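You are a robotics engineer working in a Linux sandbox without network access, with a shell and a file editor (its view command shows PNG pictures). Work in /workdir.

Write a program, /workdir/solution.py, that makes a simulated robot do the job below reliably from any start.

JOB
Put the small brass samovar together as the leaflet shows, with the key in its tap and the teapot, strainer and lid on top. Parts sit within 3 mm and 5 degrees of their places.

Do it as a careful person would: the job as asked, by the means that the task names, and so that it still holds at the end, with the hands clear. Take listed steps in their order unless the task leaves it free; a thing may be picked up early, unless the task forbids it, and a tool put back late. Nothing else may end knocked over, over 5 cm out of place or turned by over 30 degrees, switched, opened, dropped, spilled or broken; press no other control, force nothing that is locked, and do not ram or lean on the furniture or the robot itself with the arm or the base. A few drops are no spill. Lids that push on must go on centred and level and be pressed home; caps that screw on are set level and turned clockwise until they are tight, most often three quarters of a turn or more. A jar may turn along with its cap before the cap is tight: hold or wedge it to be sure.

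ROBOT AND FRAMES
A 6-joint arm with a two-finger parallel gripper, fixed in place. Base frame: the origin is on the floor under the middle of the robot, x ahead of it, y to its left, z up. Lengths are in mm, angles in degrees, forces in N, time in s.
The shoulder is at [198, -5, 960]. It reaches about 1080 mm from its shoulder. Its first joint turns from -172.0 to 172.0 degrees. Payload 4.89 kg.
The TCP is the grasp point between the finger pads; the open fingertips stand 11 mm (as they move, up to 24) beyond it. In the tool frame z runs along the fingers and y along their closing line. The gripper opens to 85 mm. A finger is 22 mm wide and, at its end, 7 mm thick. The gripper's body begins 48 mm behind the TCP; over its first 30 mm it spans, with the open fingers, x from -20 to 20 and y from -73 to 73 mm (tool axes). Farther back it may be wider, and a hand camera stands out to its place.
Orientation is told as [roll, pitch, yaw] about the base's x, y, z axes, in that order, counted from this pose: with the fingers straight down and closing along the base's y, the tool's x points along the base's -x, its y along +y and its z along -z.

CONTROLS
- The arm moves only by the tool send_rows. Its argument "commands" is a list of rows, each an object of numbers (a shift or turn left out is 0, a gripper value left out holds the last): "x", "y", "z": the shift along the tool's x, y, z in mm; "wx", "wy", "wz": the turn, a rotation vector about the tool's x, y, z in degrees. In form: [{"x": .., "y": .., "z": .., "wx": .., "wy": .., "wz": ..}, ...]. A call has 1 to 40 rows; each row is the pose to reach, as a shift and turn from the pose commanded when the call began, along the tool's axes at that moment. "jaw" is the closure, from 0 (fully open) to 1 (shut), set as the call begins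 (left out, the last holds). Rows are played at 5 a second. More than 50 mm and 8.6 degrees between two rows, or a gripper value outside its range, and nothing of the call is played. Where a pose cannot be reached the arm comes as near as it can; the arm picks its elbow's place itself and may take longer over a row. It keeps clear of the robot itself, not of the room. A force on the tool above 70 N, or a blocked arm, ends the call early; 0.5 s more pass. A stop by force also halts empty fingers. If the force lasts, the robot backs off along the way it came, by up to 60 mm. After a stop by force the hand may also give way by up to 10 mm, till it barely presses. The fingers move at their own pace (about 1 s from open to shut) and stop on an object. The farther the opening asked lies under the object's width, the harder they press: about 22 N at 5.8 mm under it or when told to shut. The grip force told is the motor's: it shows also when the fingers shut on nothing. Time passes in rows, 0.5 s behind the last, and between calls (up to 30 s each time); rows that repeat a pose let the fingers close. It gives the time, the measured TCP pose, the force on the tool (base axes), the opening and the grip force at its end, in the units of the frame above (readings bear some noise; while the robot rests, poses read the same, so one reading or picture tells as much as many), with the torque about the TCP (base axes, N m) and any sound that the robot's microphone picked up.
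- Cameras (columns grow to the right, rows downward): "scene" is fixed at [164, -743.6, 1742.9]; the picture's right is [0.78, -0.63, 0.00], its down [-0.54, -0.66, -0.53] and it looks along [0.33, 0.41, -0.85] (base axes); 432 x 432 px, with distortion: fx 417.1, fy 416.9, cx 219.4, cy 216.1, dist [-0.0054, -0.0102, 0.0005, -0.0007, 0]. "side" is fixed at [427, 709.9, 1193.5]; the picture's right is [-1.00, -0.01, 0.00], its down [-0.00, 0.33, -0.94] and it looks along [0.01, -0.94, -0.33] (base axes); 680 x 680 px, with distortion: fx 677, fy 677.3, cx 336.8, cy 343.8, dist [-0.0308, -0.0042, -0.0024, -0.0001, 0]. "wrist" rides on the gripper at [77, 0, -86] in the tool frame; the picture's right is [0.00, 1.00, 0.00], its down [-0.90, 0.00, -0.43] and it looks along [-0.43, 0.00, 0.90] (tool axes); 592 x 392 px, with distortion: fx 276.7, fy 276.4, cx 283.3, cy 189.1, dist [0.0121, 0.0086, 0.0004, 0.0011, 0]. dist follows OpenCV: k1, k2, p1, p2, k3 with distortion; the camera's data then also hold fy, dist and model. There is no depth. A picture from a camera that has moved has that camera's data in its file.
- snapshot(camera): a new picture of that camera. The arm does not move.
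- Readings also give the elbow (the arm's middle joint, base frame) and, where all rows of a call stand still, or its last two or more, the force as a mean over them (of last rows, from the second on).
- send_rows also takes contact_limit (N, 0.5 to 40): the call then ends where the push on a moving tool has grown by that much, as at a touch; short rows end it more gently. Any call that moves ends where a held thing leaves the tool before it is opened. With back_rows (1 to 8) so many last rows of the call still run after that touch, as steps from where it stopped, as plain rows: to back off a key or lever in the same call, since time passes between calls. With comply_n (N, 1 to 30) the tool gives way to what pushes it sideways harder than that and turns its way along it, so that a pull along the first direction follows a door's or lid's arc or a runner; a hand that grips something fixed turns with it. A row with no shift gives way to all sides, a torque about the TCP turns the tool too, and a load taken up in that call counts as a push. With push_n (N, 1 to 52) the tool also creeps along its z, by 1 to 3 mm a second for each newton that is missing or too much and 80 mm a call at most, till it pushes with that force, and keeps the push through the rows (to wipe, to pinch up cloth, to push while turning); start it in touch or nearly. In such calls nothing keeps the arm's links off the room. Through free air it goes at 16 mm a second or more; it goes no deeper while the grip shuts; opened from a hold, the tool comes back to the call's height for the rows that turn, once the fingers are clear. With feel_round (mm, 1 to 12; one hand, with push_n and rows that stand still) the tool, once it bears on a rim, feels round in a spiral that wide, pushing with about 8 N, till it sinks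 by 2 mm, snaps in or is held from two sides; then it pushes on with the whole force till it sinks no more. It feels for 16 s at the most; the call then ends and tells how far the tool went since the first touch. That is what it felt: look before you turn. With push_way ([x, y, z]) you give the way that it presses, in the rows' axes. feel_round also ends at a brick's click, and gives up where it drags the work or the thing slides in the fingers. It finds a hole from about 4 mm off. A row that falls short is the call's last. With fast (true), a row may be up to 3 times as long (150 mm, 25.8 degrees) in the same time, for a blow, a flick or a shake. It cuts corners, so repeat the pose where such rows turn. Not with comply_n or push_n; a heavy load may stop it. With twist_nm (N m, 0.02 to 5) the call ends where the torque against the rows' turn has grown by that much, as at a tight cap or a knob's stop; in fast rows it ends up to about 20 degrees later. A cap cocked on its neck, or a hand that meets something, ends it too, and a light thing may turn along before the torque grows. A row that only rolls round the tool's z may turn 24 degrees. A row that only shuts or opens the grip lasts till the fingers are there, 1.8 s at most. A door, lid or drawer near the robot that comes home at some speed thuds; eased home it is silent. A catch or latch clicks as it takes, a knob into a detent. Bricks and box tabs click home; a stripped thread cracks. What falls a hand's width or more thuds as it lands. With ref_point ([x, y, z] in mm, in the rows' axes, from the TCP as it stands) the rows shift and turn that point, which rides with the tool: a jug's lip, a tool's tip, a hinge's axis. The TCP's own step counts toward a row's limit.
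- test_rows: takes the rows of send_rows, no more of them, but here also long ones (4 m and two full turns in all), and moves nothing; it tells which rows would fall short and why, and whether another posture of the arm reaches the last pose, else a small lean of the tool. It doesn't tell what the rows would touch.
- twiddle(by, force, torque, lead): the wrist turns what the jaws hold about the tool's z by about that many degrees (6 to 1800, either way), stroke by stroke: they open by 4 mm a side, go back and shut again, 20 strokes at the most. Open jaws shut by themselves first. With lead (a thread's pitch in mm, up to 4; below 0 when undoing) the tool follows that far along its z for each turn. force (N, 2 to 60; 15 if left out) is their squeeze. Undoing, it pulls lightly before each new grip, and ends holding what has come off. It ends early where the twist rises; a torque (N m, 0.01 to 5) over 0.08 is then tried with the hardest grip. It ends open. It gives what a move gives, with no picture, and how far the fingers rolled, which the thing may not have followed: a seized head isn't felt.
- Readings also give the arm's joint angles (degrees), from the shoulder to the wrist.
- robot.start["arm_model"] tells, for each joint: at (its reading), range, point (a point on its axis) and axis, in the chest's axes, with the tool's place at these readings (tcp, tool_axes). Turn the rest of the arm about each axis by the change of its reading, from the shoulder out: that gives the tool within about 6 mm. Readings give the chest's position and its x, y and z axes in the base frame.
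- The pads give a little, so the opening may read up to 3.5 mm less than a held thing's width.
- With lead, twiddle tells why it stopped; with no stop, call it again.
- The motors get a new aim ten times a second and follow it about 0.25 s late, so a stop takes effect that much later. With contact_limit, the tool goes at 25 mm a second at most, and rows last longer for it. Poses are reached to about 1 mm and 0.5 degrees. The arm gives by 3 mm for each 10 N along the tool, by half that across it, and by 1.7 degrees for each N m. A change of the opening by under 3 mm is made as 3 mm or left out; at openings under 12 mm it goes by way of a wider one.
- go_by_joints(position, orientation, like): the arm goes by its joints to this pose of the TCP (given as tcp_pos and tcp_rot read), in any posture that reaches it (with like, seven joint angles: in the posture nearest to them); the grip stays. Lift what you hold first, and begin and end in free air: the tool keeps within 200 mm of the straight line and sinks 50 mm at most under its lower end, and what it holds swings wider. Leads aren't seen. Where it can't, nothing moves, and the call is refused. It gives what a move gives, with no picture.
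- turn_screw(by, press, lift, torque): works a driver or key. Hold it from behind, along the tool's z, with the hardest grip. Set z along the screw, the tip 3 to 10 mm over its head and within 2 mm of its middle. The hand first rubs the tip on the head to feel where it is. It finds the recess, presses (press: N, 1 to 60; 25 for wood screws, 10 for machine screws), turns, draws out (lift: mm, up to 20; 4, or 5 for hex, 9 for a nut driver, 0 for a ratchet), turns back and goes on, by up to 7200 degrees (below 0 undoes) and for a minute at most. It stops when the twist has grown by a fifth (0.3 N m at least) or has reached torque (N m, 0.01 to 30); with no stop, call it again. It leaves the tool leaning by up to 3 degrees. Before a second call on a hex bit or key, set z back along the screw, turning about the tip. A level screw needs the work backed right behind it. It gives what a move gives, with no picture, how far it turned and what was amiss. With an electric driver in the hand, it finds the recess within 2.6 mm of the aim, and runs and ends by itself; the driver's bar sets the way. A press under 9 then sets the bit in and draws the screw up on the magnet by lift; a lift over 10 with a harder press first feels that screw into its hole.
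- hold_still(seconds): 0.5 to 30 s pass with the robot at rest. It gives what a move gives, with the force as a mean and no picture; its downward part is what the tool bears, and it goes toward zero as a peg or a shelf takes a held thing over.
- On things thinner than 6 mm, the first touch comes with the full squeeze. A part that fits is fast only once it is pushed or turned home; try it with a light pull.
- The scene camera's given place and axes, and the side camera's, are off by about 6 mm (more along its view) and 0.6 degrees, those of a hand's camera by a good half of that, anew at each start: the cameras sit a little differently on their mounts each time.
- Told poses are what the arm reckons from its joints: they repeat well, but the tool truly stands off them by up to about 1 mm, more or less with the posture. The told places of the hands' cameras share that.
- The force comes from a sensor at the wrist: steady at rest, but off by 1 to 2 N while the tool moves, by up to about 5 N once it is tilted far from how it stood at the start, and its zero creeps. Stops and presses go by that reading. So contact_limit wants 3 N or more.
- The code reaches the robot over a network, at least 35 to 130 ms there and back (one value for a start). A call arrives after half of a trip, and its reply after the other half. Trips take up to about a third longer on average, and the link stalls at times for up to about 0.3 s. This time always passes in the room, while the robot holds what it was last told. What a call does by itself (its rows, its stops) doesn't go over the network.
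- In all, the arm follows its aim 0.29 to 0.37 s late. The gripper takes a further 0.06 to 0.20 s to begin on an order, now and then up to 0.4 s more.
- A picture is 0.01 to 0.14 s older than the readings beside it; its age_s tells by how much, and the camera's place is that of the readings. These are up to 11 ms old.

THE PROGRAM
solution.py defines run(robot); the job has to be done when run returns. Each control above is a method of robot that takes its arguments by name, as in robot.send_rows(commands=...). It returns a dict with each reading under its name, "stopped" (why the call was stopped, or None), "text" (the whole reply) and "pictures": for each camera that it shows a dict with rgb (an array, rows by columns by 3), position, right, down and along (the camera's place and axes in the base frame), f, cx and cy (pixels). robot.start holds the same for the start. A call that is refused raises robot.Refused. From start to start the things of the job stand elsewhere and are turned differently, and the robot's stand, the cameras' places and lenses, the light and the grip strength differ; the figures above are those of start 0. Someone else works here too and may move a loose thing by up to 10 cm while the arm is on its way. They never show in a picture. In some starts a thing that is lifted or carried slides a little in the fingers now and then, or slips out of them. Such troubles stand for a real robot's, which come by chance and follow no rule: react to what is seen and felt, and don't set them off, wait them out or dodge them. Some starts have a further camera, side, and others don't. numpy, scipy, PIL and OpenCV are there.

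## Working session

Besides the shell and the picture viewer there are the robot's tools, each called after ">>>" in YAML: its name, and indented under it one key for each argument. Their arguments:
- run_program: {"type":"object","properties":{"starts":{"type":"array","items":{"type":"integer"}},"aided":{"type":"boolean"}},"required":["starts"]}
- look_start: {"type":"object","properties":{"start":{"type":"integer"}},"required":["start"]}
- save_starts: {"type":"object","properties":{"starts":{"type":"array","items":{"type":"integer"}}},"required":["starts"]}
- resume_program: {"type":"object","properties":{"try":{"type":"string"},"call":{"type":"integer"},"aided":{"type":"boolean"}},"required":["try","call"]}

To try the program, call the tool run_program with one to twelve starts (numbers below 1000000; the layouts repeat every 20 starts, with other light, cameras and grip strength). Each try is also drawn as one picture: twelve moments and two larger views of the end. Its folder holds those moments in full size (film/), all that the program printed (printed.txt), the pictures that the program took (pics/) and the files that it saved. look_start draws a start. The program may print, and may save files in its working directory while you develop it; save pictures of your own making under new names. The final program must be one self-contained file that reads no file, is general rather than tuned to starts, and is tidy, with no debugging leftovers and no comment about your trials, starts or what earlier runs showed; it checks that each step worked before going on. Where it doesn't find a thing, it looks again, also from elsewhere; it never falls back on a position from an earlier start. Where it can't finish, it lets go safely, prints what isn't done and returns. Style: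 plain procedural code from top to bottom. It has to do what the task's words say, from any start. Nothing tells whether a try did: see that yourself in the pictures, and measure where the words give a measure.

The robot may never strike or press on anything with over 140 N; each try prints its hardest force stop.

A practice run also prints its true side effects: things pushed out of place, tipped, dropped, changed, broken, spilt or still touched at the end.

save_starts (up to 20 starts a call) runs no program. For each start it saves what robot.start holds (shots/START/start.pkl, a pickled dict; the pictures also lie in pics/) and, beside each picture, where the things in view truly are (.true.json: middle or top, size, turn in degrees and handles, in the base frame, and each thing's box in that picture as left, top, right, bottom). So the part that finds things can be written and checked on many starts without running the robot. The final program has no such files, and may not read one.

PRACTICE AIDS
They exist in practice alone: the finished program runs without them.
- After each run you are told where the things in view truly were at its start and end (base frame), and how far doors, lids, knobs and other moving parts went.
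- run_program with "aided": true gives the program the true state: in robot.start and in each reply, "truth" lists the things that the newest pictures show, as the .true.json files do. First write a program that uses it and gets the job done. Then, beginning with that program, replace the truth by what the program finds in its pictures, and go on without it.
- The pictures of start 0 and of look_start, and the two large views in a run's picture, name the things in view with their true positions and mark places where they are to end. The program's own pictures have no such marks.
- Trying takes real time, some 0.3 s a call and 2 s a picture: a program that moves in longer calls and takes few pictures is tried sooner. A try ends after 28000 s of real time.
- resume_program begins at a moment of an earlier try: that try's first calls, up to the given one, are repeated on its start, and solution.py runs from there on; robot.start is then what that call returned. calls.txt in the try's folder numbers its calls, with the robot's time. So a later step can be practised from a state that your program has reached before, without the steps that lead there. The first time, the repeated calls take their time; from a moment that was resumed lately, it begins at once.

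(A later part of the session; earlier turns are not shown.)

```bash
cd /workdir && cat src/a_*.py src/b_*.py
```

```text
"""Assembles the small brass samovar as its leaflet shows.

Every part is modelled as a few turned (lathe) pieces. The hand camera finds the
parts by matching the models' outlines to its pictures, on the table, in the hand
and on the growing samovar. Lengths are in mm and poses are 4 x 4 matrices.
"""
from itertools import product

import cv2
import numpy as np
from scipy.spatial import cKDTree
from scipy.spatial.transform import Rotation

X, Y, UP = np.eye(3)
BOARD = 9.0  # thickness of the felt boards


# ---------------------------------------------------------------- geometry

def unit(v):
    v = np.asarray(v, float)
    return v / np.maximum(np.linalg.norm(v, axis=-1, keepdims=True), 1e-9)


def frame(rot=np.eye(3), pos=(0, 0, 0)):
    pose = np.eye(4)
    pose[:3, :3], pose[:3, 3] = rot, pos
    return pose


def shift(*xyz):
    return frame(pos=np.ravel(xyz))


def turn(axis, degrees):
    return frame(Rotation.from_rotvec(unit(axis) * degrees, degrees=True).as_matrix())


def inverse(pose):
    return frame(pose[:3, :3].T, -pose[:3, :3].T @ pose[:3, 3])


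def apply(pose, points):
    return np.asarray(points, float) @ pose[:3, :3].T + pose[:3, 3]


def angle(a, b):
    return np.degrees(np.arccos(np.clip(unit(a) @ unit(b), -1, 1)))


def wrap(degrees, period=360):
    return (degrees + period / 2) % period - period / 2


def heading(v):
    return np.degrees(np.arctan2(v[1], v[0]))


def swing(a, b):
    """The shortest rotation that takes direction a to direction b."""
    axis = np.cross(a, b)
    return turn(axis if np.linalg.norm(axis) > 1e-9 else np.cross(a, [1, 0.1, 0]), angle(a, b))


# ---------------------------------------------------------------- shapes

def lathe(colour, profile, origin=(0, 0, 0), axis=UP):
    """A turned piece. The profile runs anticlockwise; (r, z, 1) marks a crease that shows."""
    return [(colour, profile, shift(origin) @ swing(UP, axis))]


def pipe(colour, *joints):
    """A bent rod through joints (x, y, z, radius)."""
    pieces = []
    for a, b in zip(np.array(joints[:-1], float), np.array(joints[1:], float)):
        length = np.linalg.norm(b[:3] - a[:3])
        pieces += lathe(colour, [(0, 0), (a[3], 0, -1), (b[3], length, -1), (0, length)], a[:3], b[:3] - a[:3])
    return pieces


PIECES = {
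    "foot": lathe("brass", [
        (0, 0), (51.5, 0), (52.2, 5.8, 1), (47, 8.5), (44, 9), (29, 20), (24.5, 27), (25, 31), (30.3, 31),
        (31.2, 36, 1), (22.2, 36), (22.2, 41.5), (19.6, 46, 1), (0, 46)]),
    "grate": lathe("brass", [
        (0, 0), (28.5, 0), (28.5, 3), (27, 6), (27, 20), (28.4, 22), (28.4, 26, 1), (22.2, 26), (22.2, 29.5), (19.6, 34),
        (17.8, 34, 1), (17.8, 30), (0, 30)]),
    "boiler": lathe("brass", [
        (0, 0), (28.5, 0), (28.5, 5), (27, 8), (40, 17), (49, 28), (54.5, 39), (53.5, 43), (53.5, 91), (54.7, 94),
        (54.9, 104.8, 1), (51.1, 104.8, 1), (51, 40), (17.2, 40), (17.2, 140), (15.1, 140, 1), (15.1, 10), (0, 10)])
    + lathe("brass", [(0, 17), (6, 18), (7.5, 25), (8.5, 39), (9.1, 41.2, 1), (5.1, 41.2, 1), (5, 25), (0, 25)],
            (0, -80, 0))
    + pipe("brass", (0, -50, 31, 5), (0, -73, 31, 5))
    + pipe("brass", (0, -87, 31, 4), (0, -95, 31, 4), (0, -99.5, 26, 4), (0, -101, 11, 4))
    + [piece for s in (-1, 1) for piece in
       lathe("wood", [(0, -18), (4.7, -18), (6.8, -10), (6.8, 10), (4.7, 18), (0, 18)], (79 * s, 0, 97), Y)
       + pipe("brass", (49 * s, 22, 77, 2.5), (68 * s, 22, 80, 2.5), (79 * s, 22, 97, 2.5))
       + pipe("brass", (49 * s, -22, 77, 2.5), (68 * s, -22, 80, 2.5), (79 * s, -22, 97, 2.5))],
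    "key": lathe("brass", [
        (0, 0), (2.9, 0), (4.2, 3), (4, 17), (7.35, 17), (7.35, 20.1, 1), (4, 22.6), (3.5, 27), (0, 27)])
    + [piece for centre in ((-7.1, 0, 32.2), (7.1, 0, 32.2), (0, 0, 42.3)) for piece in
       lathe("brass", [(4.45, -2.1, 1), (7, -2.1, 1), (7, 2.1, 1), (4.45, 2.1, 1)], centre, Y)],
    "boiler lid": lathe("brass", [
        (47.7, 0), (50, 0), (51, 6), (55.7, 6.3), (56.3, 9.5, 1), (42.7, 16), (24.5, 21.5), (24.3, 27, 1),
        (18.6, 27, 1), (18.6, 20, -1), (47, 6)])
    + [piece for s in (-1, 1) for piece in
       lathe("wood", [(0, 20), (4.2, 20), (7.2, 26.5), (6.4, 33), (4.6, 38), (0, 38)], (42 * s, 0, 0))],
    "crown": lathe("brass", [
        (19.1, 0), (23.5, 0), (23.5, 3), (22.2, 6), (22, 17), (27.4, 25), (29.3, 33.5), (30.2, 36, 1), (27.1, 36, 1),
        (25.4, 27), (19.3, 25.6)]),
    "teapot": lathe("pale", [
        (0, 0), (24.3, 0), (24.5, 9), (33.4, 15), (38.8, 23.6), (40.7, 32), (39.1, 41.4), (32.5, 51.4), (24, 56),
        (24.3, 64, 1), (21.2, 64, 1), (20.4, 55), (35, 35), (22, 12), (0, 12)])
    + pipe("pale", (-37, 0, 27, 7), (-50, 0, 33, 6), (-57, 0, 48, 4.5), (-69, 0, 63, 3.5))
    + pipe("pale", (30, 0, 51, 3.7), (47, 0, 57, 3.7), (57, 0, 52.5, 3.7), (60, 0, 43, 3.7), (55, 0, 33, 3.7),
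           (38, 0, 25, 3.7)),
    "strainer": lathe("pale", [
        (0, 0), (16.7, 0), (19.6, 3.5), (19.8, 34), (24.2, 34), (24.7, 36, 1), (18.4, 36, 1), (18, 3), (0, 2)]),
    "teapot lid": lathe("pale", [
        (0, 0), (15, 0), (16, 7), (24.7, 7), (25.2, 8.8), (17.4, 14.5), (6, 17), (0, 17)])
    + lathe("brass", [(0, 17), (4, 17), (6.9, 20.7), (7.1, 29), (3.8, 32), (0, 32)]),
    "holder": lathe("pine", [(0, 0), (13, 0), (13, 22, 1), (4.7, 22, 1), (4.7, 4), (0, 4)]),
}


def build_shape(pieces):
    """Samples a part's circles, its flanks and its skin, and fills a 1 mm grid with its body."""
    circles, flanks, skin, colours = [], [], [], []
    for colour, profile, place in pieces:
        corner = np.array([v[:2] for v in profile], float)
        side = np.roll(corner, -1, 0) - corner
        normal = unit(side[:, ::-1] * [1, -1])
        rot = place[:3, :3]

        def around(r, spacing):
            phi = np.linspace(0, 2 * np.pi, max(6, int(2 * np.pi * r / spacing)), endpoint=False)
            return np.c_[np.cos(phi), np.sin(phi), 0 * phi] @ rot.T

        for k, (r, z) in enumerate(corner):
            mark = profile[k][2] if len(profile[k]) > 2 else 0
            convex = normal[k - 1] @ side[k] < 0
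            if r > 0 and mark >= 0 and convex:
                out = around(r, np.clip(r / 12, 1.2, 4))
                circles.append(np.c_[apply(place, z * UP) + r * out, np.cross(rot[:, 2], out),
                                     normal[k - 1, 0] * out + normal[k - 1, 1] * rot[:, 2],
                                     normal[k, 0] * out + normal[k, 1] * rot[:, 2], np.full(len(out), mark)])
            count = max(1, round(np.linalg.norm(side[k]) / 3))
            for r, z in corner[k] + np.outer((np.arange(count) + 0.5) / count, side[k]):
                if r > 0:
                    flanks.append(np.r_[apply(place, z * UP), rot[:, 2], r, normal[k]])
                    out = around(r, 3.5)
                    skin.append(np.c_[apply(place, z * UP) + r * out, normal[k, 0] * out + normal[k, 1] * rot[:, 2]])
                    colours += [colour] * len(out)
    circles, skin = np.vstack(circles), np.vstack(skin)
    cloud = np.vstack([circles[:, :3], skin[:, :3]])
    low = np.floor(cloud.min(0)) - 3
    body = np.zeros((np.ceil(cloud.max(0)) + 4 - low).astype(int), bool)
    for _, profile, place in pieces:
        corner = np.array([v[:2] for v in profile], float)
        z0, (radius, z1) = corner[:, 1].min() - 1, corner.max(0) + 1
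        section = np.zeros((int(4 * (z1 - z0)) + 1, int(4 * radius) + 1), np.uint8)
        cv2.fillPoly(section, [np.int32(np.round(4 * (corner - [0, z0])))], 1)
        box = apply(place, [(x, y, z) for x in (-radius, radius) for y in (-radius, radius) for z in (z0, z1)]) - low
        span = [slice(max(0, int(a)), min(n, int(b) + 1)) for a, b, n in zip(box.min(0), box.max(0), body.shape)]
        local = apply(inverse(place), np.moveaxis(np.mgrid[tuple(span)], 0, -1) + low)
        row = np.clip(np.round(4 * (local[..., 2] - z0)), 0, section.shape[0] - 1).astype(int)
        col = np.clip(np.round(4 * np.hypot(local[..., 0], local[..., 1])), 0, section.shape[1] - 1).astype(int)
        body[tuple(span)] |= section[row, col] > 0
    sparse = cloud[np.unique(np.floor(cloud / 4), axis=0, return_index=True)[1]]
    return dict(circles=circles, flanks=np.array(flanks), skin=skin, colours=np.array(colours), cloud=sparse,
                spacing=4, body=body, low=low, height=cloud[:, 2].max(), radius=np.hypot(*cloud[:, :2].T).max())


def build_leaflet(half=210, foot=96, ridge=39, height=265):
    """The leaflet stands like a tent; only its front is matched."""
    slope, normal = np.array([0, foot + ridge, height]), unit([0, -height, foot + ridge])
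    corners = np.array([(-half, -foot, 0), (half, -foot, 0), (half, ridge, height), (-half, ridge, height)], float)
    edges = [np.r_[point, unit(b - a), normal, np.cross(unit(b - a), normal), 1]
             for a, b in zip(corners, np.roll(corners, -1, 0)) for point in np.linspace(a, b, 40)[1:-1]]
    front = np.array([(x, -foot, 0) + f * slope for x in np.linspace(-half, half, 43) for f in np.linspace(0, 1, 31)])
    back = front + np.outer(1 - front[:, 2] / height, (0, 2 * foot, 0))
    return dict(circles=np.array(edges), flanks=np.zeros((0, 9)), skin=np.c_[front, np.tile(normal, (len(front), 1))],
                colours=np.full(len(front), "pale"), cloud=np.vstack([front, back]), spacing=10,
                body=np.zeros((2, 2, 2), bool), low=np.zeros(3), height=height, radius=half)


SHAPES = {name: build_shape(pieces) for name, pieces in PIECES.items()} | {"leaflet": build_leaflet()}
PERIOD = {"boiler": 360, "key": 180, "boiler lid": 180, "teapot": 360}  # of the parts that are not round


def outline(shape, eye):
    """Points, tangents and outward directions of the edges that face an eye (part's frame)."""
    c = shape["circles"]
    sight = unit(eye - c[:, :3])
    before, after = (sight * c[:, 6:9]).sum(1), (sight * c[:, 9:12]).sum(1)
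    c = c[(before * after < 0) | ((c[:, 12] > 0) & (before > 0))]
    points, tangents, outward = [c[:, :3]], [c[:, 3:6]], [unit(c[:, 6:9] + c[:, 9:12])]
    f = shape["flanks"][np.abs(shape["flanks"][:, 7]) > 0.1]
    centre, axis, r, n_r, n_z = f[:, :3], f[:, 3:6], f[:, 6:7], f[:, 7:8], f[:, 8:9]
    along = ((eye - centre) * axis).sum(1, keepdims=True)
    across = eye - centre - along * axis
    cos = (r - n_z / n_r * along) / np.maximum(np.linalg.norm(across, axis=1, keepdims=True), 1e-6)
    keep = (np.abs(cos) < 0.95).ravel() & (n_r.ravel() > 0)
    for side in (-1, 1):
        out = cos * unit(across) + side * np.sqrt(np.maximum(0, 1 - cos ** 2)) * np.cross(axis, unit(across))
        points.append((centre + r * out)[keep])
        tangents.append((n_r * axis - n_z * out)[keep])
        outward.append((n_r * out + n_z * axis)[keep])
    return np.vstack(points), np.vstack(tangents), np.vstack(outward)


def hidden_by_part(shape, points, eye):
    """Which sight lines from points to an eye pass through a part (all in the part's frame)."""
    size = np.array(shape["body"].shape)
    start, way = points - shape["low"], unit(eye - points) + 1e-9
    ends = np.stack([-start / way, (size - 1 - start) / way])
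    near, far = np.maximum(ends.min(0).max(1), 1.5), ends.max(0).min(1)
    hidden, crossing = np.zeros(len(points), bool), far > near
    if crossing.any():
        steps = np.minimum(near[crossing, None] + np.arange(0, (far - near).max(), 1.2), far[crossing, None])
        cell = (start[crossing, None] + steps[..., None] * way[crossing, None] + 0.5).astype(np.int32)
        hidden[crossing] = shape["body"][cell[..., 0], cell[..., 1], cell[..., 2]].any(1)
    return hidden


# ---------------------------------------------------------------- the robot's own shape

TOLD_MOUNT = shift(76.8, 0, -86.2) @ turn(UP, 90) @ turn(X, -25.5)


def tip_reach(opening):
    """How far the fingertips stand beyond the TCP."""
    return np.sqrt(57.5 ** 2 - (opening / 2 - 5.7) ** 2) - 33


def hand_boxes(opening):
    """Fingers, links, palm and camera as boxes (low corner, high corner) in the tool frame."""
    h, tip = opening / 2, tip_reach(opening)
    finger = np.array([[(-11, h, tip - 38), (11, h + 7.5, tip)],
                       [(-7.5, h + 7, tip - 38), (7.5, h + 14.5, tip - 6)],
                       [(-14, h, tip - 46), (14, h + 22, tip - 35)],
                       [(-18, h, tip - 58), (18, h + 33, tip - 42)],
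                       [(-20, min(h, 6), -95), (20, max(h + 33, 63), tip - 55)]])
    other = np.sort(finger * [1, -1, 1], axis=1)
    return np.concatenate([finger, other, [[(-38, -43, -150), (38, 43, -70)], [(30, -30, -150), (102, 30, -70)]]])


def hidden_by_hand(opening, points, eye):
    """Which sight lines from points to the hand's camera pass the fingers (tool frame)."""
    boxes = hand_boxes(opening)[:-1] + np.array([-1.0, 1.0])[:, None] * [0.8, 0.2, 0.8]
    ends = (boxes[None] - points[:, None, None]) / (eye - points + 1e-9)[:, None, None]
    return (np.maximum(ends.min(2).max(2), 0) < np.minimum(ends.max(2).min(2), 1)).any(1)


def arm_posture(tool, shoulder):
    """Shoulder-to-wrist span, wrist roll and its zero direction, and the links as (from, to, radius)."""
    way = tool[:3, 2]
    knuckle = tool[:3, 3] - 242 * way
    flat = knuckle - shoulder
    pan = np.arctan2(flat[1], flat[0]) - np.arcsin(min(1, 134 / max(np.hypot(*flat[:2]), 1)))
    ahead, left = np.array([np.cos(pan), np.sin(pan), 0]), np.array([-np.sin(pan), np.cos(pan), 0])
    zero = unit(np.cross(left, way))
    wrist = knuckle + 100 * zero
    x, z = (wrist - shoulder) @ ahead, wrist[2] - shoulder[2]
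    span = np.hypot(x, z)
    rise = np.arctan2(z, x) + np.arccos(np.clip((span ** 2 + 425 ** 2 - 392 ** 2) / (2 * 425 * span), -1, 1))
    elbow = shoulder + 425 * (np.cos(rise) * ahead + np.sin(rise) * UP)
    roll = np.degrees(np.arctan2(np.cross(zero, tool[:3, 0]) @ way, zero @ tool[:3, 0]))
    links = [(knuckle + 95 * way, knuckle - 25 * way, 48), (knuckle, wrist + 25 * zero, 48),
             (wrist, wrist - 150 * left, 48), (wrist - 127 * left, elbow + 7 * left, 48),
             (elbow - 10 * left, elbow + 165 * left, 66), (elbow + 138 * left, shoulder + 138 * left, 62)]
    return span, roll, zero, links


# ---------------------------------------------------------------- pictures and pose fitting

def camera_pose(picture):
    axes = Rotation.from_matrix(np.c_[picture["right"], picture["down"], picture["along"]])
    return frame(axes.as_matrix(), picture["position"])


def make_view(picture, told_mount, opening):
    """An undistorted hand-camera picture with the tool pose at which it was taken."""
    lens = np.array([[picture["f"], 0, picture["cx"]], [0, picture.get("fy", picture["f"]), picture["cy"]], [0, 0, 1]])
    image = np.asarray(picture["rgb"], np.float32)
    grid = cv2.initUndistortRectifyMap(lens, np.array(picture.get("dist", np.zeros(5)), float), None, lens,
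                                       image.shape[1::-1], cv2.CV_32FC1)
    image = cv2.remap(image, *grid, cv2.INTER_CUBIC, borderMode=cv2.BORDER_REPLICATE)
    image = cv2.GaussianBlur(image, (0, 0), 0.6)
    dy, dx = np.gradient(image, axis=(0, 1))
    xx, yy, xy = (dx * dx).sum(2), (dy * dy).sum(2), (dx * dy).sum(2)
    edges = np.dstack([xx - yy, 2 * xy]) / (xx + yy + 9 ** 2)[..., None]  # edge directions as doubled angles
    return dict(image=image, edges=edges, focal=lens[[0, 1], [0, 1]], middle=lens[:2, 2],
                tool=camera_pose(picture) @ inverse(told_mount), opening=opening)


def sample(image, pixels):
    return cv2.remap(image, np.float32(pixels), None, cv2.INTER_LINEAR)


def project(view, in_camera):
    return in_camera[..., :2] / np.maximum(in_camera[..., 2:], 1) * view["focal"] + view["middle"]


def in_picture(view, pixels, border):
    return ((pixels > border) & (pixels < np.array(view["image"].shape[1::-1]) - 1 - border)).all(-1)


def in_sight(view, mount, points, blockers):
    """Which points (base frame) the camera sees past the fingers and the given (name, pose) parts."""
    camera = view["tool"] @ mount
    seen = in_picture(view, project(view, apply(inverse(camera), points)), 6)
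    seen &= ~hidden_by_hand(view["opening"], apply(inverse(view["tool"]), points), mount[:3, 3])
    for name, pose in blockers:
        if seen.any():
            back = inverse(pose)
            seen[seen] = ~hidden_by_part(SHAPES[name], apply(back, points[seen]), apply(back, camera[:3, 3]))
    return seen


def visible_edges(view, mount, name, pose, others):
    """The part's edge points and tangents (its own frame) that show in a view."""
    points, tangents, outward = outline(SHAPES[name], apply(inverse(pose) @ view["tool"], mount[:3, 3]))
    seen = in_sight(view, mount, apply(pose, points + 1.1 * outward), [(name, pose), *others])
    return points[seen], tangents[seen]


def edge_pixels(view, to_camera, points, tangents):
    pixels = project(view, apply(to_camera, points))
    along = unit(project(view, apply(to_camera, points + 0.1 * tangents)) - pixels)
    return pixels, along[:, ::-1] * [1, -1]


def nearest_edges(view, pixels, normals, reach):
    """Offset along each normal to the likeliest colour step within reach, and the step's strength."""
    steps = np.arange(-reach - 1, reach + 1.1, 0.5)
    line = pixels[:, None] + steps[:, None] * normals[:, None]
    profile = 0
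    for aside in (-1.2, 0, 1.2):
        where = np.float32(line + aside * (normals[:, ::-1] * [1, -1])[:, None])
        profile += cv2.remap(view["image"], where, None, cv2.INTER_LINEAR, borderMode=cv2.BORDER_REPLICATE) / 3
    slope = np.linalg.norm(profile[:, 2:] - profile[:, :-2], axis=2)
    left, mid, right = slope[:, :-2], slope[:, 1:-1], slope[:, 2:]
    merit = ((mid >= left) & (mid > right)) * mid / (mid + 25) * np.exp(-(steps[2:-2] / reach) ** 2)
    rows, best = np.arange(len(pixels)), merit.argmax(1)
    left, mid, right = left[rows, best], mid[rows, best], right[rows, best]
    offset = steps[2:-2][best] + np.clip(0.25 * (right - left) / np.maximum(2 * mid - left - right, 1e-3), -0.25, 0.25)
    return offset, np.where(merit[rows, best] > 0, mid ** 2 / (mid ** 2 + 8 ** 2), 0)


def edge_scores(view, pixels, normals, shifts):
    """How well an outline lies on the picture's edges under each of the shifts."""
    doubled = np.c_[normals[:, 0] ** 2 - normals[:, 1] ** 2, 2 * normals[:, 0] * normals[:, 1]]
    found = sample(view["edges"], np.float32(shifts)[:, None] + np.float32(pixels))
    return found.reshape(len(shifts), -1) @ np.float32(doubled).ravel() / len(pixels)


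def common_shift(view, pixels, normals, reach):
    """Like nearest_edges, but the whole outline moves as one."""
    shifts = np.mgrid[-reach:reach + 1, -reach:reach + 1].reshape(2, -1).T
    scores = edge_scores(view, pixels, normals, shifts)
    best = (scores - 0.1 * ((shifts / reach) ** 2).sum(1) * scores.max()).argmax()
    return normals @ shifts[best], np.full(len(pixels), max(scores[best], 0) ** 2)


def nudge(step):
    return frame(Rotation.from_rotvec(step[3:]).as_matrix(), step[:3])


def pose_error(pose, reference):
    """Shift and rotation vector (radians) from reference to pose, in the reference's frame."""
    change = inverse(reference) @ pose
    return np.r_[change[:3, 3], Rotation.from_matrix(change[:3, :3]).as_rotvec()]


def edge_equations(view, mount, pose, points, tangents, reach):
    """Edge offsets in pixels, their strengths, and their derivatives by the part's and the camera's pose."""
    to_camera = inverse(view["tool"] @ mount) @ pose
    pixels, normals = edge_pixels(view, to_camera, points, tangents)
    offset, strength = (common_shift if reach > 6 else nearest_edges)(view, pixels, normals, reach)
    p = apply(to_camera, points)
    pull = normals * view["focal"] / p[:, 2:]
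    pull = np.c_[pull, -(pull * p[:, :2]).sum(1) / p[:, 2]]
    local = pull @ to_camera[:3, :3]
    return offset, strength, np.c_[local, np.cross(points, local), -pull, -np.cross(p, pull)]


def fit_pose(views, mount, name, pose, slack=(20, 20), others=(), reaches=(5, 4, 3, 2.5, 2, 1.5, 1.5),
             about=np.eye(4), free_mount=False):
    """Moves a part's model (and on request the camera's mount) until its edges lie on those in the views.

    slack tells how far the given pose is trusted, as (mm, degrees) or as six values along and about the
    axes of the frame "about" on the part. Returns the pose, each view's share of matching edges, and the mount.
    """
    slack = np.repeat(slack, 6 // len(slack)) * np.repeat([1, np.pi / 180], 3)
    trust = np.r_[slack, [5] * 3, [0.012] * 3] ** -2.0
    pose, back = pose @ about, inverse(about)
    first_pose, first_mount, count = pose, mount, 12 if free_mount else 6
    for k, reach in enumerate(reaches):
        if k % 3 == 0:
            edges = [visible_edges(view, mount, name, pose @ back, others) for view in views]
        normal, right = np.diag(trust), -trust * np.r_[pose_error(pose, first_pose), pose_error(mount, first_mount)]
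        matches = np.full(len(views), np.nan)
        for i, (view, (points, tangents)) in enumerate(zip(views, edges)):
            if len(points) >= 12:
                offset, weight, slopes = edge_equations(
                    view, mount, pose, apply(back, points), tangents @ about[:3, :3], reach)
                matches[i] = np.mean(weight * np.exp(-(offset / 0.9) ** 2))
                if reach <= 6:
                    weight = weight / (1 + (offset / (0.35 * reach)) ** 2) ** 2
                normal = normal + slopes.T @ (slopes * weight[:, None])
                right = right + slopes.T @ (weight * offset)
        step = np.linalg.solve(normal[:count, :count], right[:count])
        pose = pose @ nudge(step[:6])
        if free_mount:
            mount = mount @ nudge(step[6:])
    return pose @ back, matches, mount


def best_fit(views, mount, name, poses, slack, **options):
    """Fits the part from each of the poses. Returns the best pose and its matches (0 where it doesn't show)."""
    fits = [fit_pose(views, mount, name, pose, slack, **options)[:2] for pose in poses]
    return max(((pose, np.nan_to_num(matches)) for pose, matches in fits), key=lambda fit: fit[1].sum())
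```

```bash
cd /workdir && cat src/c_*.py src/d_*.py
```

```text
# ---------------------------------------------------------------- finding things

WORK_AREA = np.array([(220, -900), (1000, 480)])  # the corners of all that is searched
LEANS = {"grate": 15, "boiler lid": 9, "crown": 18, "teapot": 20, "strainer": 20, "teapot lid": 22}  # on a board's edge
TUMBLES = {  # how a part that fell may come to rest, as turns from upright
    "grate": [(Y, 90), (Y, 180)],
    "boiler": [(X, -85)],
    "key": [(X, 97)],
    "boiler lid": [],
    "crown": [(Y, 80), (Y, 180)],
    "teapot": [(X, 65), (X, -65), (X, 110), (X, -110), (Y, 180)],
    "strainer": [(Y, 81), (Y, 180)],
    "teapot lid": [(Y, 132)],
}


def plane_points(corners, z, step):
    x, y = np.mgrid[corners[0][0]:corners[1][0]:step, corners[0][1]:corners[1][1]:step]
    return np.dstack([x, y, np.full(x.shape, float(z))])


def seen_at(s, view, image, points):
    """Samples an image that belongs to a view where it shows the points (rows by columns by 3)."""
    return sample(image, project(view, apply(inverse(view["tool"] @ s["mount"]), points)))


def cloth_colour(s, views):
    """The green cloth's colour, by which the light's cast is taken out."""
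    points = plane_points(WORK_AREA, s["table"], 8)
    logs = np.log(np.vstack([seen_at(s, v, np.maximum(v["image"], 0), points).reshape(-1, 3) for v in views]) + 10)
    return np.median(logs[logs[:, 1] - (logs[:, 0] + logs[:, 2]) / 2 > 0.11], 0)


def clues(s, view, known):
    """A view's edges and colours, blanked where the hand and the known (name, pose) things show."""
    height, width = view["image"].shape[:2]
    rays = (np.dstack(np.meshgrid(np.arange(2, width, 4), np.arange(2, height, 4))) - view["middle"]) / view["focal"]
    points = apply(s["mount"], 300 * np.dstack([rays, np.ones(rays.shape[:2])])).reshape(-1, 3)
    taken = cv2.resize(np.uint8(hidden_by_hand(view["opening"], points, s["mount"][:3, 3])).reshape(rays.shape[:2]),
                       (width, height), interpolation=cv2.INTER_NEAREST)
    for name, pose in known:
        points = apply(inverse(view["tool"] @ s["mount"]) @ pose, SHAPES[name]["cloud"])
        points = points[points[:, 2] > 30]
        pixels = project(view, points)
        inside = in_picture(view, pixels, -20)
        sizes = 0.7 * SHAPES[name]["spacing"] * view["focal"][0] / points[inside, 2] + 1.5
        for pixel, size in zip(np.round(pixels[inside]).astype(int).tolist(), sizes.astype(int).tolist()):
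            cv2.circle(taken, pixel, size, 1, -1)
    free = np.float32(taken == 0)
    logs = np.log(np.maximum(view["image"], 0) + 10) - np.float32(s["cloth"])
    red, blue = logs[..., 0] - logs[..., 1], logs[..., 2] - logs[..., 1]

    def near(r, b, spread):
        return free * np.exp(-((red - r) ** 2 + (blue - b) ** 2) / spread ** 2)

    return dict(view, free=free, edges=view["edges"] * free[..., None], cloth=near(0, 0, 0.07),
                brass=free * np.clip((-blue - 0.08) / 0.15, 0, 1) * (red > 0.1), pale=near(0.205, 0.085, 0.055),
                wood=near(0.45, -0.03, 0.14), pine=near(0.3, -0.02, 0.09))


def colour_map(s, views, colour, points):
    """How well the views agree that the points have a colour."""
    return (sum(seen_at(s, view, view[colour], points) for view in views)
            / (sum(seen_at(s, view, view["free"], points) for view in views) + 0.3))


def bare_cloth(s, views):
    """Where the bare cloth shows, as rows of x, y and the distance to anything else."""
    points = plane_points(WORK_AREA, s["table"], 8)
    share = cv2.medianBlur(colour_map(s, [clues(s, view, []) for view in views], "cloth", points), 3)
    margin = 8 * cv2.distanceTransform(np.pad(np.uint8(share > 0.35), 1), cv2.DIST_L2, 5)[1:-1, 1:-1]
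    return np.c_[points[margin > 12][:, :2], margin[margin > 12]]


def inside_cloth(s, point):
    return cv2.pointPolygonTest(s["cloth outline"], (float(point[0]), float(point[1])), True)


def likely_spots(s, views, name, count):
    """Where on the table most of a part's colour shows."""
    shape = SHAPES[name]
    height = min(shape["height"], 1.5 * shape["radius"]) if name in s["fallen"] else shape["height"]
    points = plane_points(WORK_AREA, s["table"] + BOARD / 2 + 0.7 * height, 4)
    found = colour_map(s, views, shape["colours"][0], points)
    size = min(shape["radius"], 50) / 4
    found = cv2.GaussianBlur(found, (0, 0), 0.6 * size)
    peaks = (found == cv2.dilate(found, np.ones((2 * int(size) + 1,) * 2))) & (found > 0.06)
    spots = points[peaks][np.argsort(-found[peaks])]
    return [spot[:2] for spot in spots if inside_cloth(s, spot) > -12][:count]


def search(s, views, name, poses, radius, step):
    """Shifts each pose sideways, within radius, to where edges and colours suit it. Returns (score, pose), best first."""
    shape = SHAPES[name]
    shifts = plane_points([(-radius, -radius), (radius + 0.1, radius + 0.1)], 0, step).reshape(-1, 1, 3)
    found = []
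    for pose in poses:
        edge, colour = np.zeros((2, len(shifts))), np.zeros((2, len(shifts)))
        for view in views:
            to_camera = inverse(view["tool"] @ s["mount"]) @ pose
            if not in_picture(view, project(view, to_camera[:3, 3]), -1.2 * (radius + shape["radius"])):
                continue
            eye, skin = inverse(to_camera)[:3, 3], shape["skin"]
            points, tangents, outward = outline(shape, eye)
            rim = np.arange(0, len(points), 1 + len(points) // 200)
            rim = rim[~hidden_by_part(shape, (points + 1.1 * outward)[rim], eye)]
            top = np.flatnonzero((skin[:, 3:] @ unit(eye) > 0.5) & (skin[:, 3:] @ pose[2, :3] > 0.2))
            top = top[::1 + len(top) // 100]
            top = top[~hidden_by_part(shape, skin[top, :3] + skin[top, 3:], eye)]
            if min(len(rim), len(top)) < 3:
                continue
            n = edge_pixels(view, to_camera, points[rim], tangents[rim])[1]
            doubled = np.c_[n[:, 0] ** 2 - n[:, 1] ** 2, 2 * n[:, 0] * n[:, 1]]
            where = project(view, np.float32(apply(to_camera, np.vstack([points[rim], skin[top, :3]])))
                            + np.float32(shifts @ (pose[:3, :3] @ to_camera[:3, :3].T)))
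            free, on_rim, on_top = sample(view["free"], where), where[:, :len(rim)], where[:, len(rim):]
            edge += (sample(view["edges"], on_rim) * doubled).sum(2).mean(1), free[:, :len(rim)].mean(1)
            tints = shape["colours"][top]
            colour += (sum(sample(view[tint], on_top[:, tints == tint]).sum(1) for tint in set(tints)) / len(top),
                       free[:, len(rim):].mean(1))
        scores = edge[0] / (edge[1] + 0.4) * colour[0] / (colour[1] + 0.4)
        found.append((scores.max(), shift(shifts[scores.argmax()]) @ pose))
    return ranked(found)


def ranked(found):
    return sorted(found, key=lambda item: -item[0])


def softened(views, point, blur):
    """The views with their edges blurred by so many mm at a point."""
    return [dict(view, edges=cv2.GaussianBlur(view["edges"], (0, 0), blur * view["focal"][0] / max(
        100, np.linalg.norm(apply(view["tool"], TOLD_MOUNT[:3, 3]) - point)))) for view in views]


def spun(pose, angles):
    return [pose @ turn(UP, yaw) for yaw in angles]


def leaned(pose, height, lean, count):
    """The pose, leaned to all sides about a point on its axis."""
    return [pose @ shift(height * UP) @ turn((np.cos(a), np.sin(a), 0), lean) @ shift(-height * UP)
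            for a in np.arange(count) * 2 * np.pi / count]


def refine(s, views, name, poses, slack):
    """The best fit from the poses, tried again from other leans and turns. Returns pose and matches."""
    blockers = [(other, pose) for other, pose in others(s, name)
                if np.linalg.norm((pose - poses[0])[:2, 3]) < SHAPES[other]["radius"] + 130]
    pose, matches = best_fit(views, s["mount"], name, poses, slack, others=blockers)
    for lean in (6, 11):
        if name in LEANS and 0.2 < matches.max() and matches[matches > 0].min() < 0.6:
            poses = [pose, *leaned(pose, 0.8 * SHAPES[name]["height"], lean, 5)]
            pose, matches = best_fit(views, s["mount"], name, poses, slack, others=blockers)
    if name in PERIOD and matches.max() > 0.2:
        poses = spun(pose, np.arange(0, PERIOD[name], 12 if name == "key" else 4))
        turns = search(s, softened(views, pose[:3, 3], 1.1), name, poses, 0, 1)
        poses = [pose, *spun(turns[0][1], range(0, PERIOD[name], 180))]
        pose, matches = best_fit(views, s["mount"], name, poses, slack, others=blockers)
    return pose, matches


def middle(name, pose):
    return apply(pose, SHAPES[name]["height"] / 2 * UP)


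def bottom(name, pose):
    return apply(pose, SHAPES[name]["cloud"])[:, 2].min()


def laid_down(s, name, turned, spot):
    """The pose of a part that is turned so and rests on the cloth with its middle over a spot."""
    return shift(*(spot[:2] - middle(name, turned)[:2]), s["table"] - bottom(name, turned)) @ turned


def settle(s, views, name, pose, radius):
    """Searches for a part that rests on the table near a pose, and fits it there."""
    spot = middle(name, pose)
    turns = spun(turn(UP, heading(pose[:3, 0])), range(0, 180, 20) if name == "key" else [0])
    if name in s["fallen"]:
        turns += [turn(UP, yaw) @ turn(axis, tilt) for axis, tilt in TUMBLES[name]
                  for yaw in range(0, 360 if name in PERIOD or tilt < 180 else 1, 15)]
    poses = [shift(z * UP) @ laid_down(s, name, turned, spot) for turned in turns
             for z in ([0] if name == "foot" else [0, BOARD])]
    if name in LEANS:
        poses += leaned(shift(6 * UP) @ poses[0], SHAPES[name]["height"] / 2, LEANS[name], 8)
    found = search(s, softened(views, spot, 1.1), name, poses, radius, 2)
    if found[0][0] < 0.04:
        return found[0][1], np.zeros(len(views))
    slack = (5, 8) if name in LEANS or name in s["fallen"] else (5, 5, 5, 1, 1, 10)
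    return refine(s, views, name, [pose for _, pose in found[:6 if name in s["fallen"] else 3]], slack)


def collides(s, name, pose):
    """Whether a part in this pose would take the place of other things."""
    return np.mean(obstacles(s, [name]).query(apply(pose, SHAPES[name]["cloud"]))[0] < 3.5) > 0.12


def others(s, name):
    return [(other, pose) for other, pose in s["poses"].items() if other != name]


def detect(s, views, name):
    """The likeliest poses of a part anywhere on the table, best first, as (score, pose)."""
    views, shape = [clues(s, view, others(s, name)) for view in views], SHAPES[name]
    poses = [settle(s, views, name, shift(*spot, s["table"]), 10 + 2 * round(min(shape["radius"], 60) / 8))[0]
             for spot in likely_spots(s, views, name, 4 if shape["radius"] > 20 else 8)]
    return search(s, views, name, [pose for pose in poses if not collides(s, name, pose)], 0, 1)


def detect_leaflet(s, views):
    views = [clues(s, view, []) for view in views]
    poses = [shift(x, y, s["table"]) @ turn(UP, yaw) for x in (850, 1050) for y in (-450, -250, -50)
             for yaw in range(-120, -59, 5)]
    score, pose = search(s, softened(views, poses[0][:3, 3], 5), "leaflet", poses, 100, 10)[0]
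    pose = fit_pose(views, s["mount"], "leaflet", pose, (20, 20, 3, 1, 1, 10), reaches=(10, 6, 6, 4, 3, 3))[0]
    return score, pose


# ---------------------------------------------------------------- moving the arm

CARRY_HEIGHT = 62  # of a part's bottom, or the fingertips, over the table on longer ways


class GiveUp(Exception):
    """A step that cannot be carried out."""


def note(s, reply):
    """Keeps a reply's readings. Tool poses are reckoned in the frame of the camera's told places."""
    rot = Rotation.from_euler("xyz", reply["tcp_rot"], degrees=True).as_matrix() @ np.diag([-1.0, 1, -1])
    s.update(reply=reply, tool=frame(rot, reply["tcp_pos"] + s["offset"]), opening=max(0.0, reply["grip_width"]))
    return reply


def snapshot(s):
    view = make_view(s["robot"].snapshot(camera="wrist")["pictures"]["wrist"], TOLD_MOUNT, s["opening"])
    s["offset"] = s["offset"] + 0.6 * (view["tool"] - s["tool"])[:3, 3]
    s.update(tool=view["tool"], view=view)
    return view


def tool_pose(s, position, way, roll):
    """The tool pose with the fingers along way and the wrist rolled to the given reading."""
    zero = arm_posture(frame(np.c_[way, way, way], position), s["shoulder"])[2]
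    x = turn(way, roll)[:3, :3] @ zero
    return frame(np.c_[x, np.cross(way, x), way], position)


def reachable(s, tool):
    span, roll = arm_posture(tool, s["shoulder"])[:2]
    return 230 < span < 806 and abs(roll) < 166 and tool[2, 2] < -0.3


def leg(s, start, end, pace=40, spin=8):
    """Poses along a straight line; the wrist rolls the way that stays within its range."""
    rolls = [arm_posture(pose, s["shoulder"])[1] for pose in (start, end)]

    def between(f):
        mix = start + f * (end - start)
        return tool_pose(s, mix[:3, 3], unit(mix[:3, 2]), rolls[0] + f * (rolls[1] - rolls[0]))

    rough = [between(f) for f in np.linspace(0, 1, 7)]
    rate = 6 * max(np.degrees(np.linalg.norm(pose_error(a, b)[3:])) for a, b in zip(rough, rough[1:]))
    count = int(max(np.linalg.norm((end - start)[:3, 3]) / pace, rate / spin)) + 1
    return [between((k + 1) / count) for k in range(count)]


def move(s, *goals, pace=45, spin=8, opening=None, rest=0, **options):
    """Goes through the goals in straight lines. Returns why it stopped early, or None."""
    poses = []
    for start, end in zip((s["tool"], *goals), goals):
        poses += leg(s, start, end, pace, spin)
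        if np.linalg.norm((end - start)[:3, 3]) > 15 or angle(start[:3, 0], end[:3, 0]) > 5:
            poses.append(end)
    poses += [goals[-1]] * rest
    if opening is not None:
        options["jaw"] = float(np.clip(1 - opening / 85, 0, 1))
    while poses:
        steps = [pose_error(pose, s["tool"]) for pose in poses[:40]]
        count = next((k for k, step in enumerate(steps) if k and np.linalg.norm(step[3:]) > 2.9), len(steps))
        rows = [dict(zip(("x", "y", "z", "wx", "wy", "wz"), map(float, np.r_[step[:3], np.degrees(step[3:])])))
                for step in steps[:count]]
        reply = note(s, s["robot"].send_rows(commands=rows, **options))
        if reply["stopped"]:
            return reply["stopped"]
        if np.linalg.norm((poses[count - 1] - s["tool"])[:3, 3]) > 12:
            return "fell short"
        poses = poses[count:]
        if poses:
            poses = leg(s, s["tool"], poses[0], pace, spin)[:-1] + poses
    return None


def move_exactly(s, goal):
    for _ in range(3):
        stopped = move(s, goal, pace=20, spin=5, rest=2)
        if stopped or np.linalg.norm(pose_error(s["tool"], goal) * [1, 1, 1, 60, 60, 60]) < 0.4:
            return stopped
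    return None


def set_jaws(s, opening):
    note(s, s["robot"].send_rows(commands=[{}, {}], jaw=float(np.clip(1 - opening / 85, 0, 1))))


def obstacles(s, skip=()):
    """All that is known to stand on the table, as a tree of points."""
    clouds = [apply(pose, SHAPES[name]["cloud"]) for name, pose in s["poses"].items() if name not in skip]
    return cKDTree(np.vstack(clouds + [np.zeros((1, 3))]))


def box_gap(points, boxes):
    """The least distance of points from boxes; negative inside."""
    if not len(points):
        return np.inf
    excess = np.maximum(boxes[None, :, 0] - points[:, None], points[:, None] - boxes[None, :, 1])
    return (np.linalg.norm(np.maximum(excess, 0), axis=2) + np.minimum(excess.max(2), 0)).min()


def lowest(tool, boxes):
    return tool[2, 3] + np.minimum(boxes[:, 0] * tool[2, :3], boxes[:, 1] * tool[2, :3]).sum(1).min()


def clearance(s, tree, tool, opening, load=None):
    """The gap, up to 40 mm, that hand, arm and load (points in the tool frame) leave to the things around."""
    boxes = hand_boxes(opening)
    near = apply(inverse(tool), tree.data[tree.query_ball_point(apply(tool, (0, 0, -65)), 180)].reshape(-1, 3))
    near = near[(np.abs(near - [30, 0, -62]) < [112, 116, 128]).all(1)]
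    gaps = [40, box_gap(near, boxes), lowest(tool, boxes[boxes[:, 1, 2] < 0]) - s["table"] - BOARD]
    for a, b, radius in arm_posture(tool, s["shoulder"])[3]:
        gaps.append(tree.query(np.linspace(a, b, 10), distance_upper_bound=radius + 50)[0].min() - radius - 6)
    if load is not None:
        points = apply(tool, load)
        gaps += [tree.query(points, distance_upper_bound=40)[0].min() - 1, points[:, 2].min() - s["table"] - BOARD]
    return min(gaps)


def held_points(s):
    if s["held"]:
        cloud = SHAPES[s["held"][0]]["cloud"]
        return apply(s["held"][1], cloud[::1 + len(cloud) // 500])
    return None


def within_reach(s, tool):
    """The pose, drawn in toward the shoulder as far as the arm needs."""
    inward = unit((s["shoulder"] - tool[:3, 3]) * [1, 1, 0])
    for _ in range(40):
        if arm_posture(tool, s["shoulder"])[0] > 800:
            tool = shift(8 * inward) @ tool
    return tool


def route(s, tree, goal, opening):
    """Way points to the goal: straight if that is clear, else over the lowest clear level. Empty if there is none."""
    load, start = held_points(s), s["tool"]
    ends = [(pose[:3, 3], clearance(s, tree, pose, opening, load) - 2) for pose in (start, goal)]
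    low, high = sorted((start[2, 3], goal[2, 3]))
    hang = 45 if load is None else max(pose[2, 3] - apply(pose, load)[:, 2].min() for pose in (start, goal))
    plain = np.linalg.norm(pose_error(goal, start) * [1, 1, 1, 200, 200, 0]) < 130
    least = 0 if plain else s["table"] + CARRY_HEIGHT + hang
    levels = [0] * bool(low >= least) + list(np.r_[max(least, low + 30):high:45,
                                                   max(least, high) + np.r_[0:100:20, 100:440:40]])

    def passes(pose, margin):
        needed = min(margin, *(gap + 0.1 * max(0, np.linalg.norm(pose[:3, 3] - end) - 90) for end, gap in ends))
        return arm_posture(pose, s["shoulder"])[0] < 810 and clearance(s, tree, pose, opening, load) >= needed

    for margin in (22, 12, 5):
        for level in levels:
            goals = [within_reach(s, shift(0, 0, level - pose[2, 3]) @ pose) for pose in (start, goal)
                     if level > pose[2, 3] + 1] + [goal]
            if all(passes(pose, margin) for a, b in zip([start] + goals, goals) for pose in leg(s, a, b, 22, 12)):
                return goals
    return []


def travel(s, goal, opening):
    """Takes the empty hand to the goal on a clear way."""
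    goals = route(s, obstacles(s), goal, max(s["opening"], opening))
    stopped = move(s, *goals, opening=opening) if goals else "none is clear"
    if stopped:
        raise GiveUp(f"the arm did not get along its way ({stopped})")


def carry(s, goal):
    """Carries the held part to the goal, low over the table and rising only next to it."""
    tree, load = obstacles(s), held_points(s)
    rise = apply(goal, load)[:, 2].min() - s["table"] - CARRY_HEIGHT
    ways = []
    for outward in [apply(turn(UP, bearing), X) for bearing in range(0, 360, 30)] if rise > 40 else []:
        for radius in range(60, 241, 20):
            way = [shift(radius * outward - rise * UP) @ goal, shift(radius * outward) @ goal, goal]
            poses = [way[0], *leg(s, *way[:2], 25), *leg(s, *way[1:], 25)[:-2]]
            if all(reachable(s, pose) and clearance(s, tree, pose, s["opening"], load) > 22 for pose in poses):
                ways.append(way)
                break

    def exposure(way):
        places = np.array([pose[:3, 3] for pose in [s["tool"], *way]])
        heights = (places[1:, 2] + places[:-1, 2]) / 2 - goal[2, 3] + rise
        return np.linalg.norm(np.diff(places, axis=0), axis=1) @ (1 + np.maximum(heights, 0) / 30)

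    ways = [(route(s, tree, way[0], s["opening"]), way[1:]) for way in sorted(ways, key=exposure)[:4] + [[goal]]]
    ways = [first + rest for first, rest in ways if first]
    if not ways:
        raise GiveUp(f"there is no clear way for the {s['held'][0]}")
    return move(s, *min(ways, key=exposure), pace=36)


def aimed(s, target, distance, roll, lean):
    """The tool pose, leaning outward, that has the target in the middle of the picture."""
    outward = unit((target - s["shoulder"]) * [1, 1, 0])
    way = np.sin(np.radians(lean)) * outward - np.cos(np.radians(lean)) * UP
    tool = shift(target)
    for _ in range(3):
        tool = tool_pose(s, tool[:3, 3], way, roll)
        tool[:3, 3] += target - apply(tool @ s["mount"], (0, 0, distance))
    return tool


def viewpoint(s, target, distance, rolls, lean=0, suits=lambda tool: True):
    """A clear, reachable pose to look at a target from, as near as may be to the first roll and the lean."""
    tree = obstacles(s)
    choices = [(more / 3 + 1.2 * abs(other - lean) + 5 * k, distance + more, roll, other) for k, roll in enumerate(rolls)
               for more in (0, 30, 70, 130, 200) for other in {lean, 0, 12, 24, 36, 46}]
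    for _, *choice in sorted(choices):
        tool = aimed(s, target, *choice)
        if reachable(s, tool) and clearance(s, tree, tool, 85) > 16 and suits(tool):
            return tool
    raise GiveUp("no place to look from")


def look_from(s, tool):
    travel(s, tool, 85)
    return snapshot(s)
```

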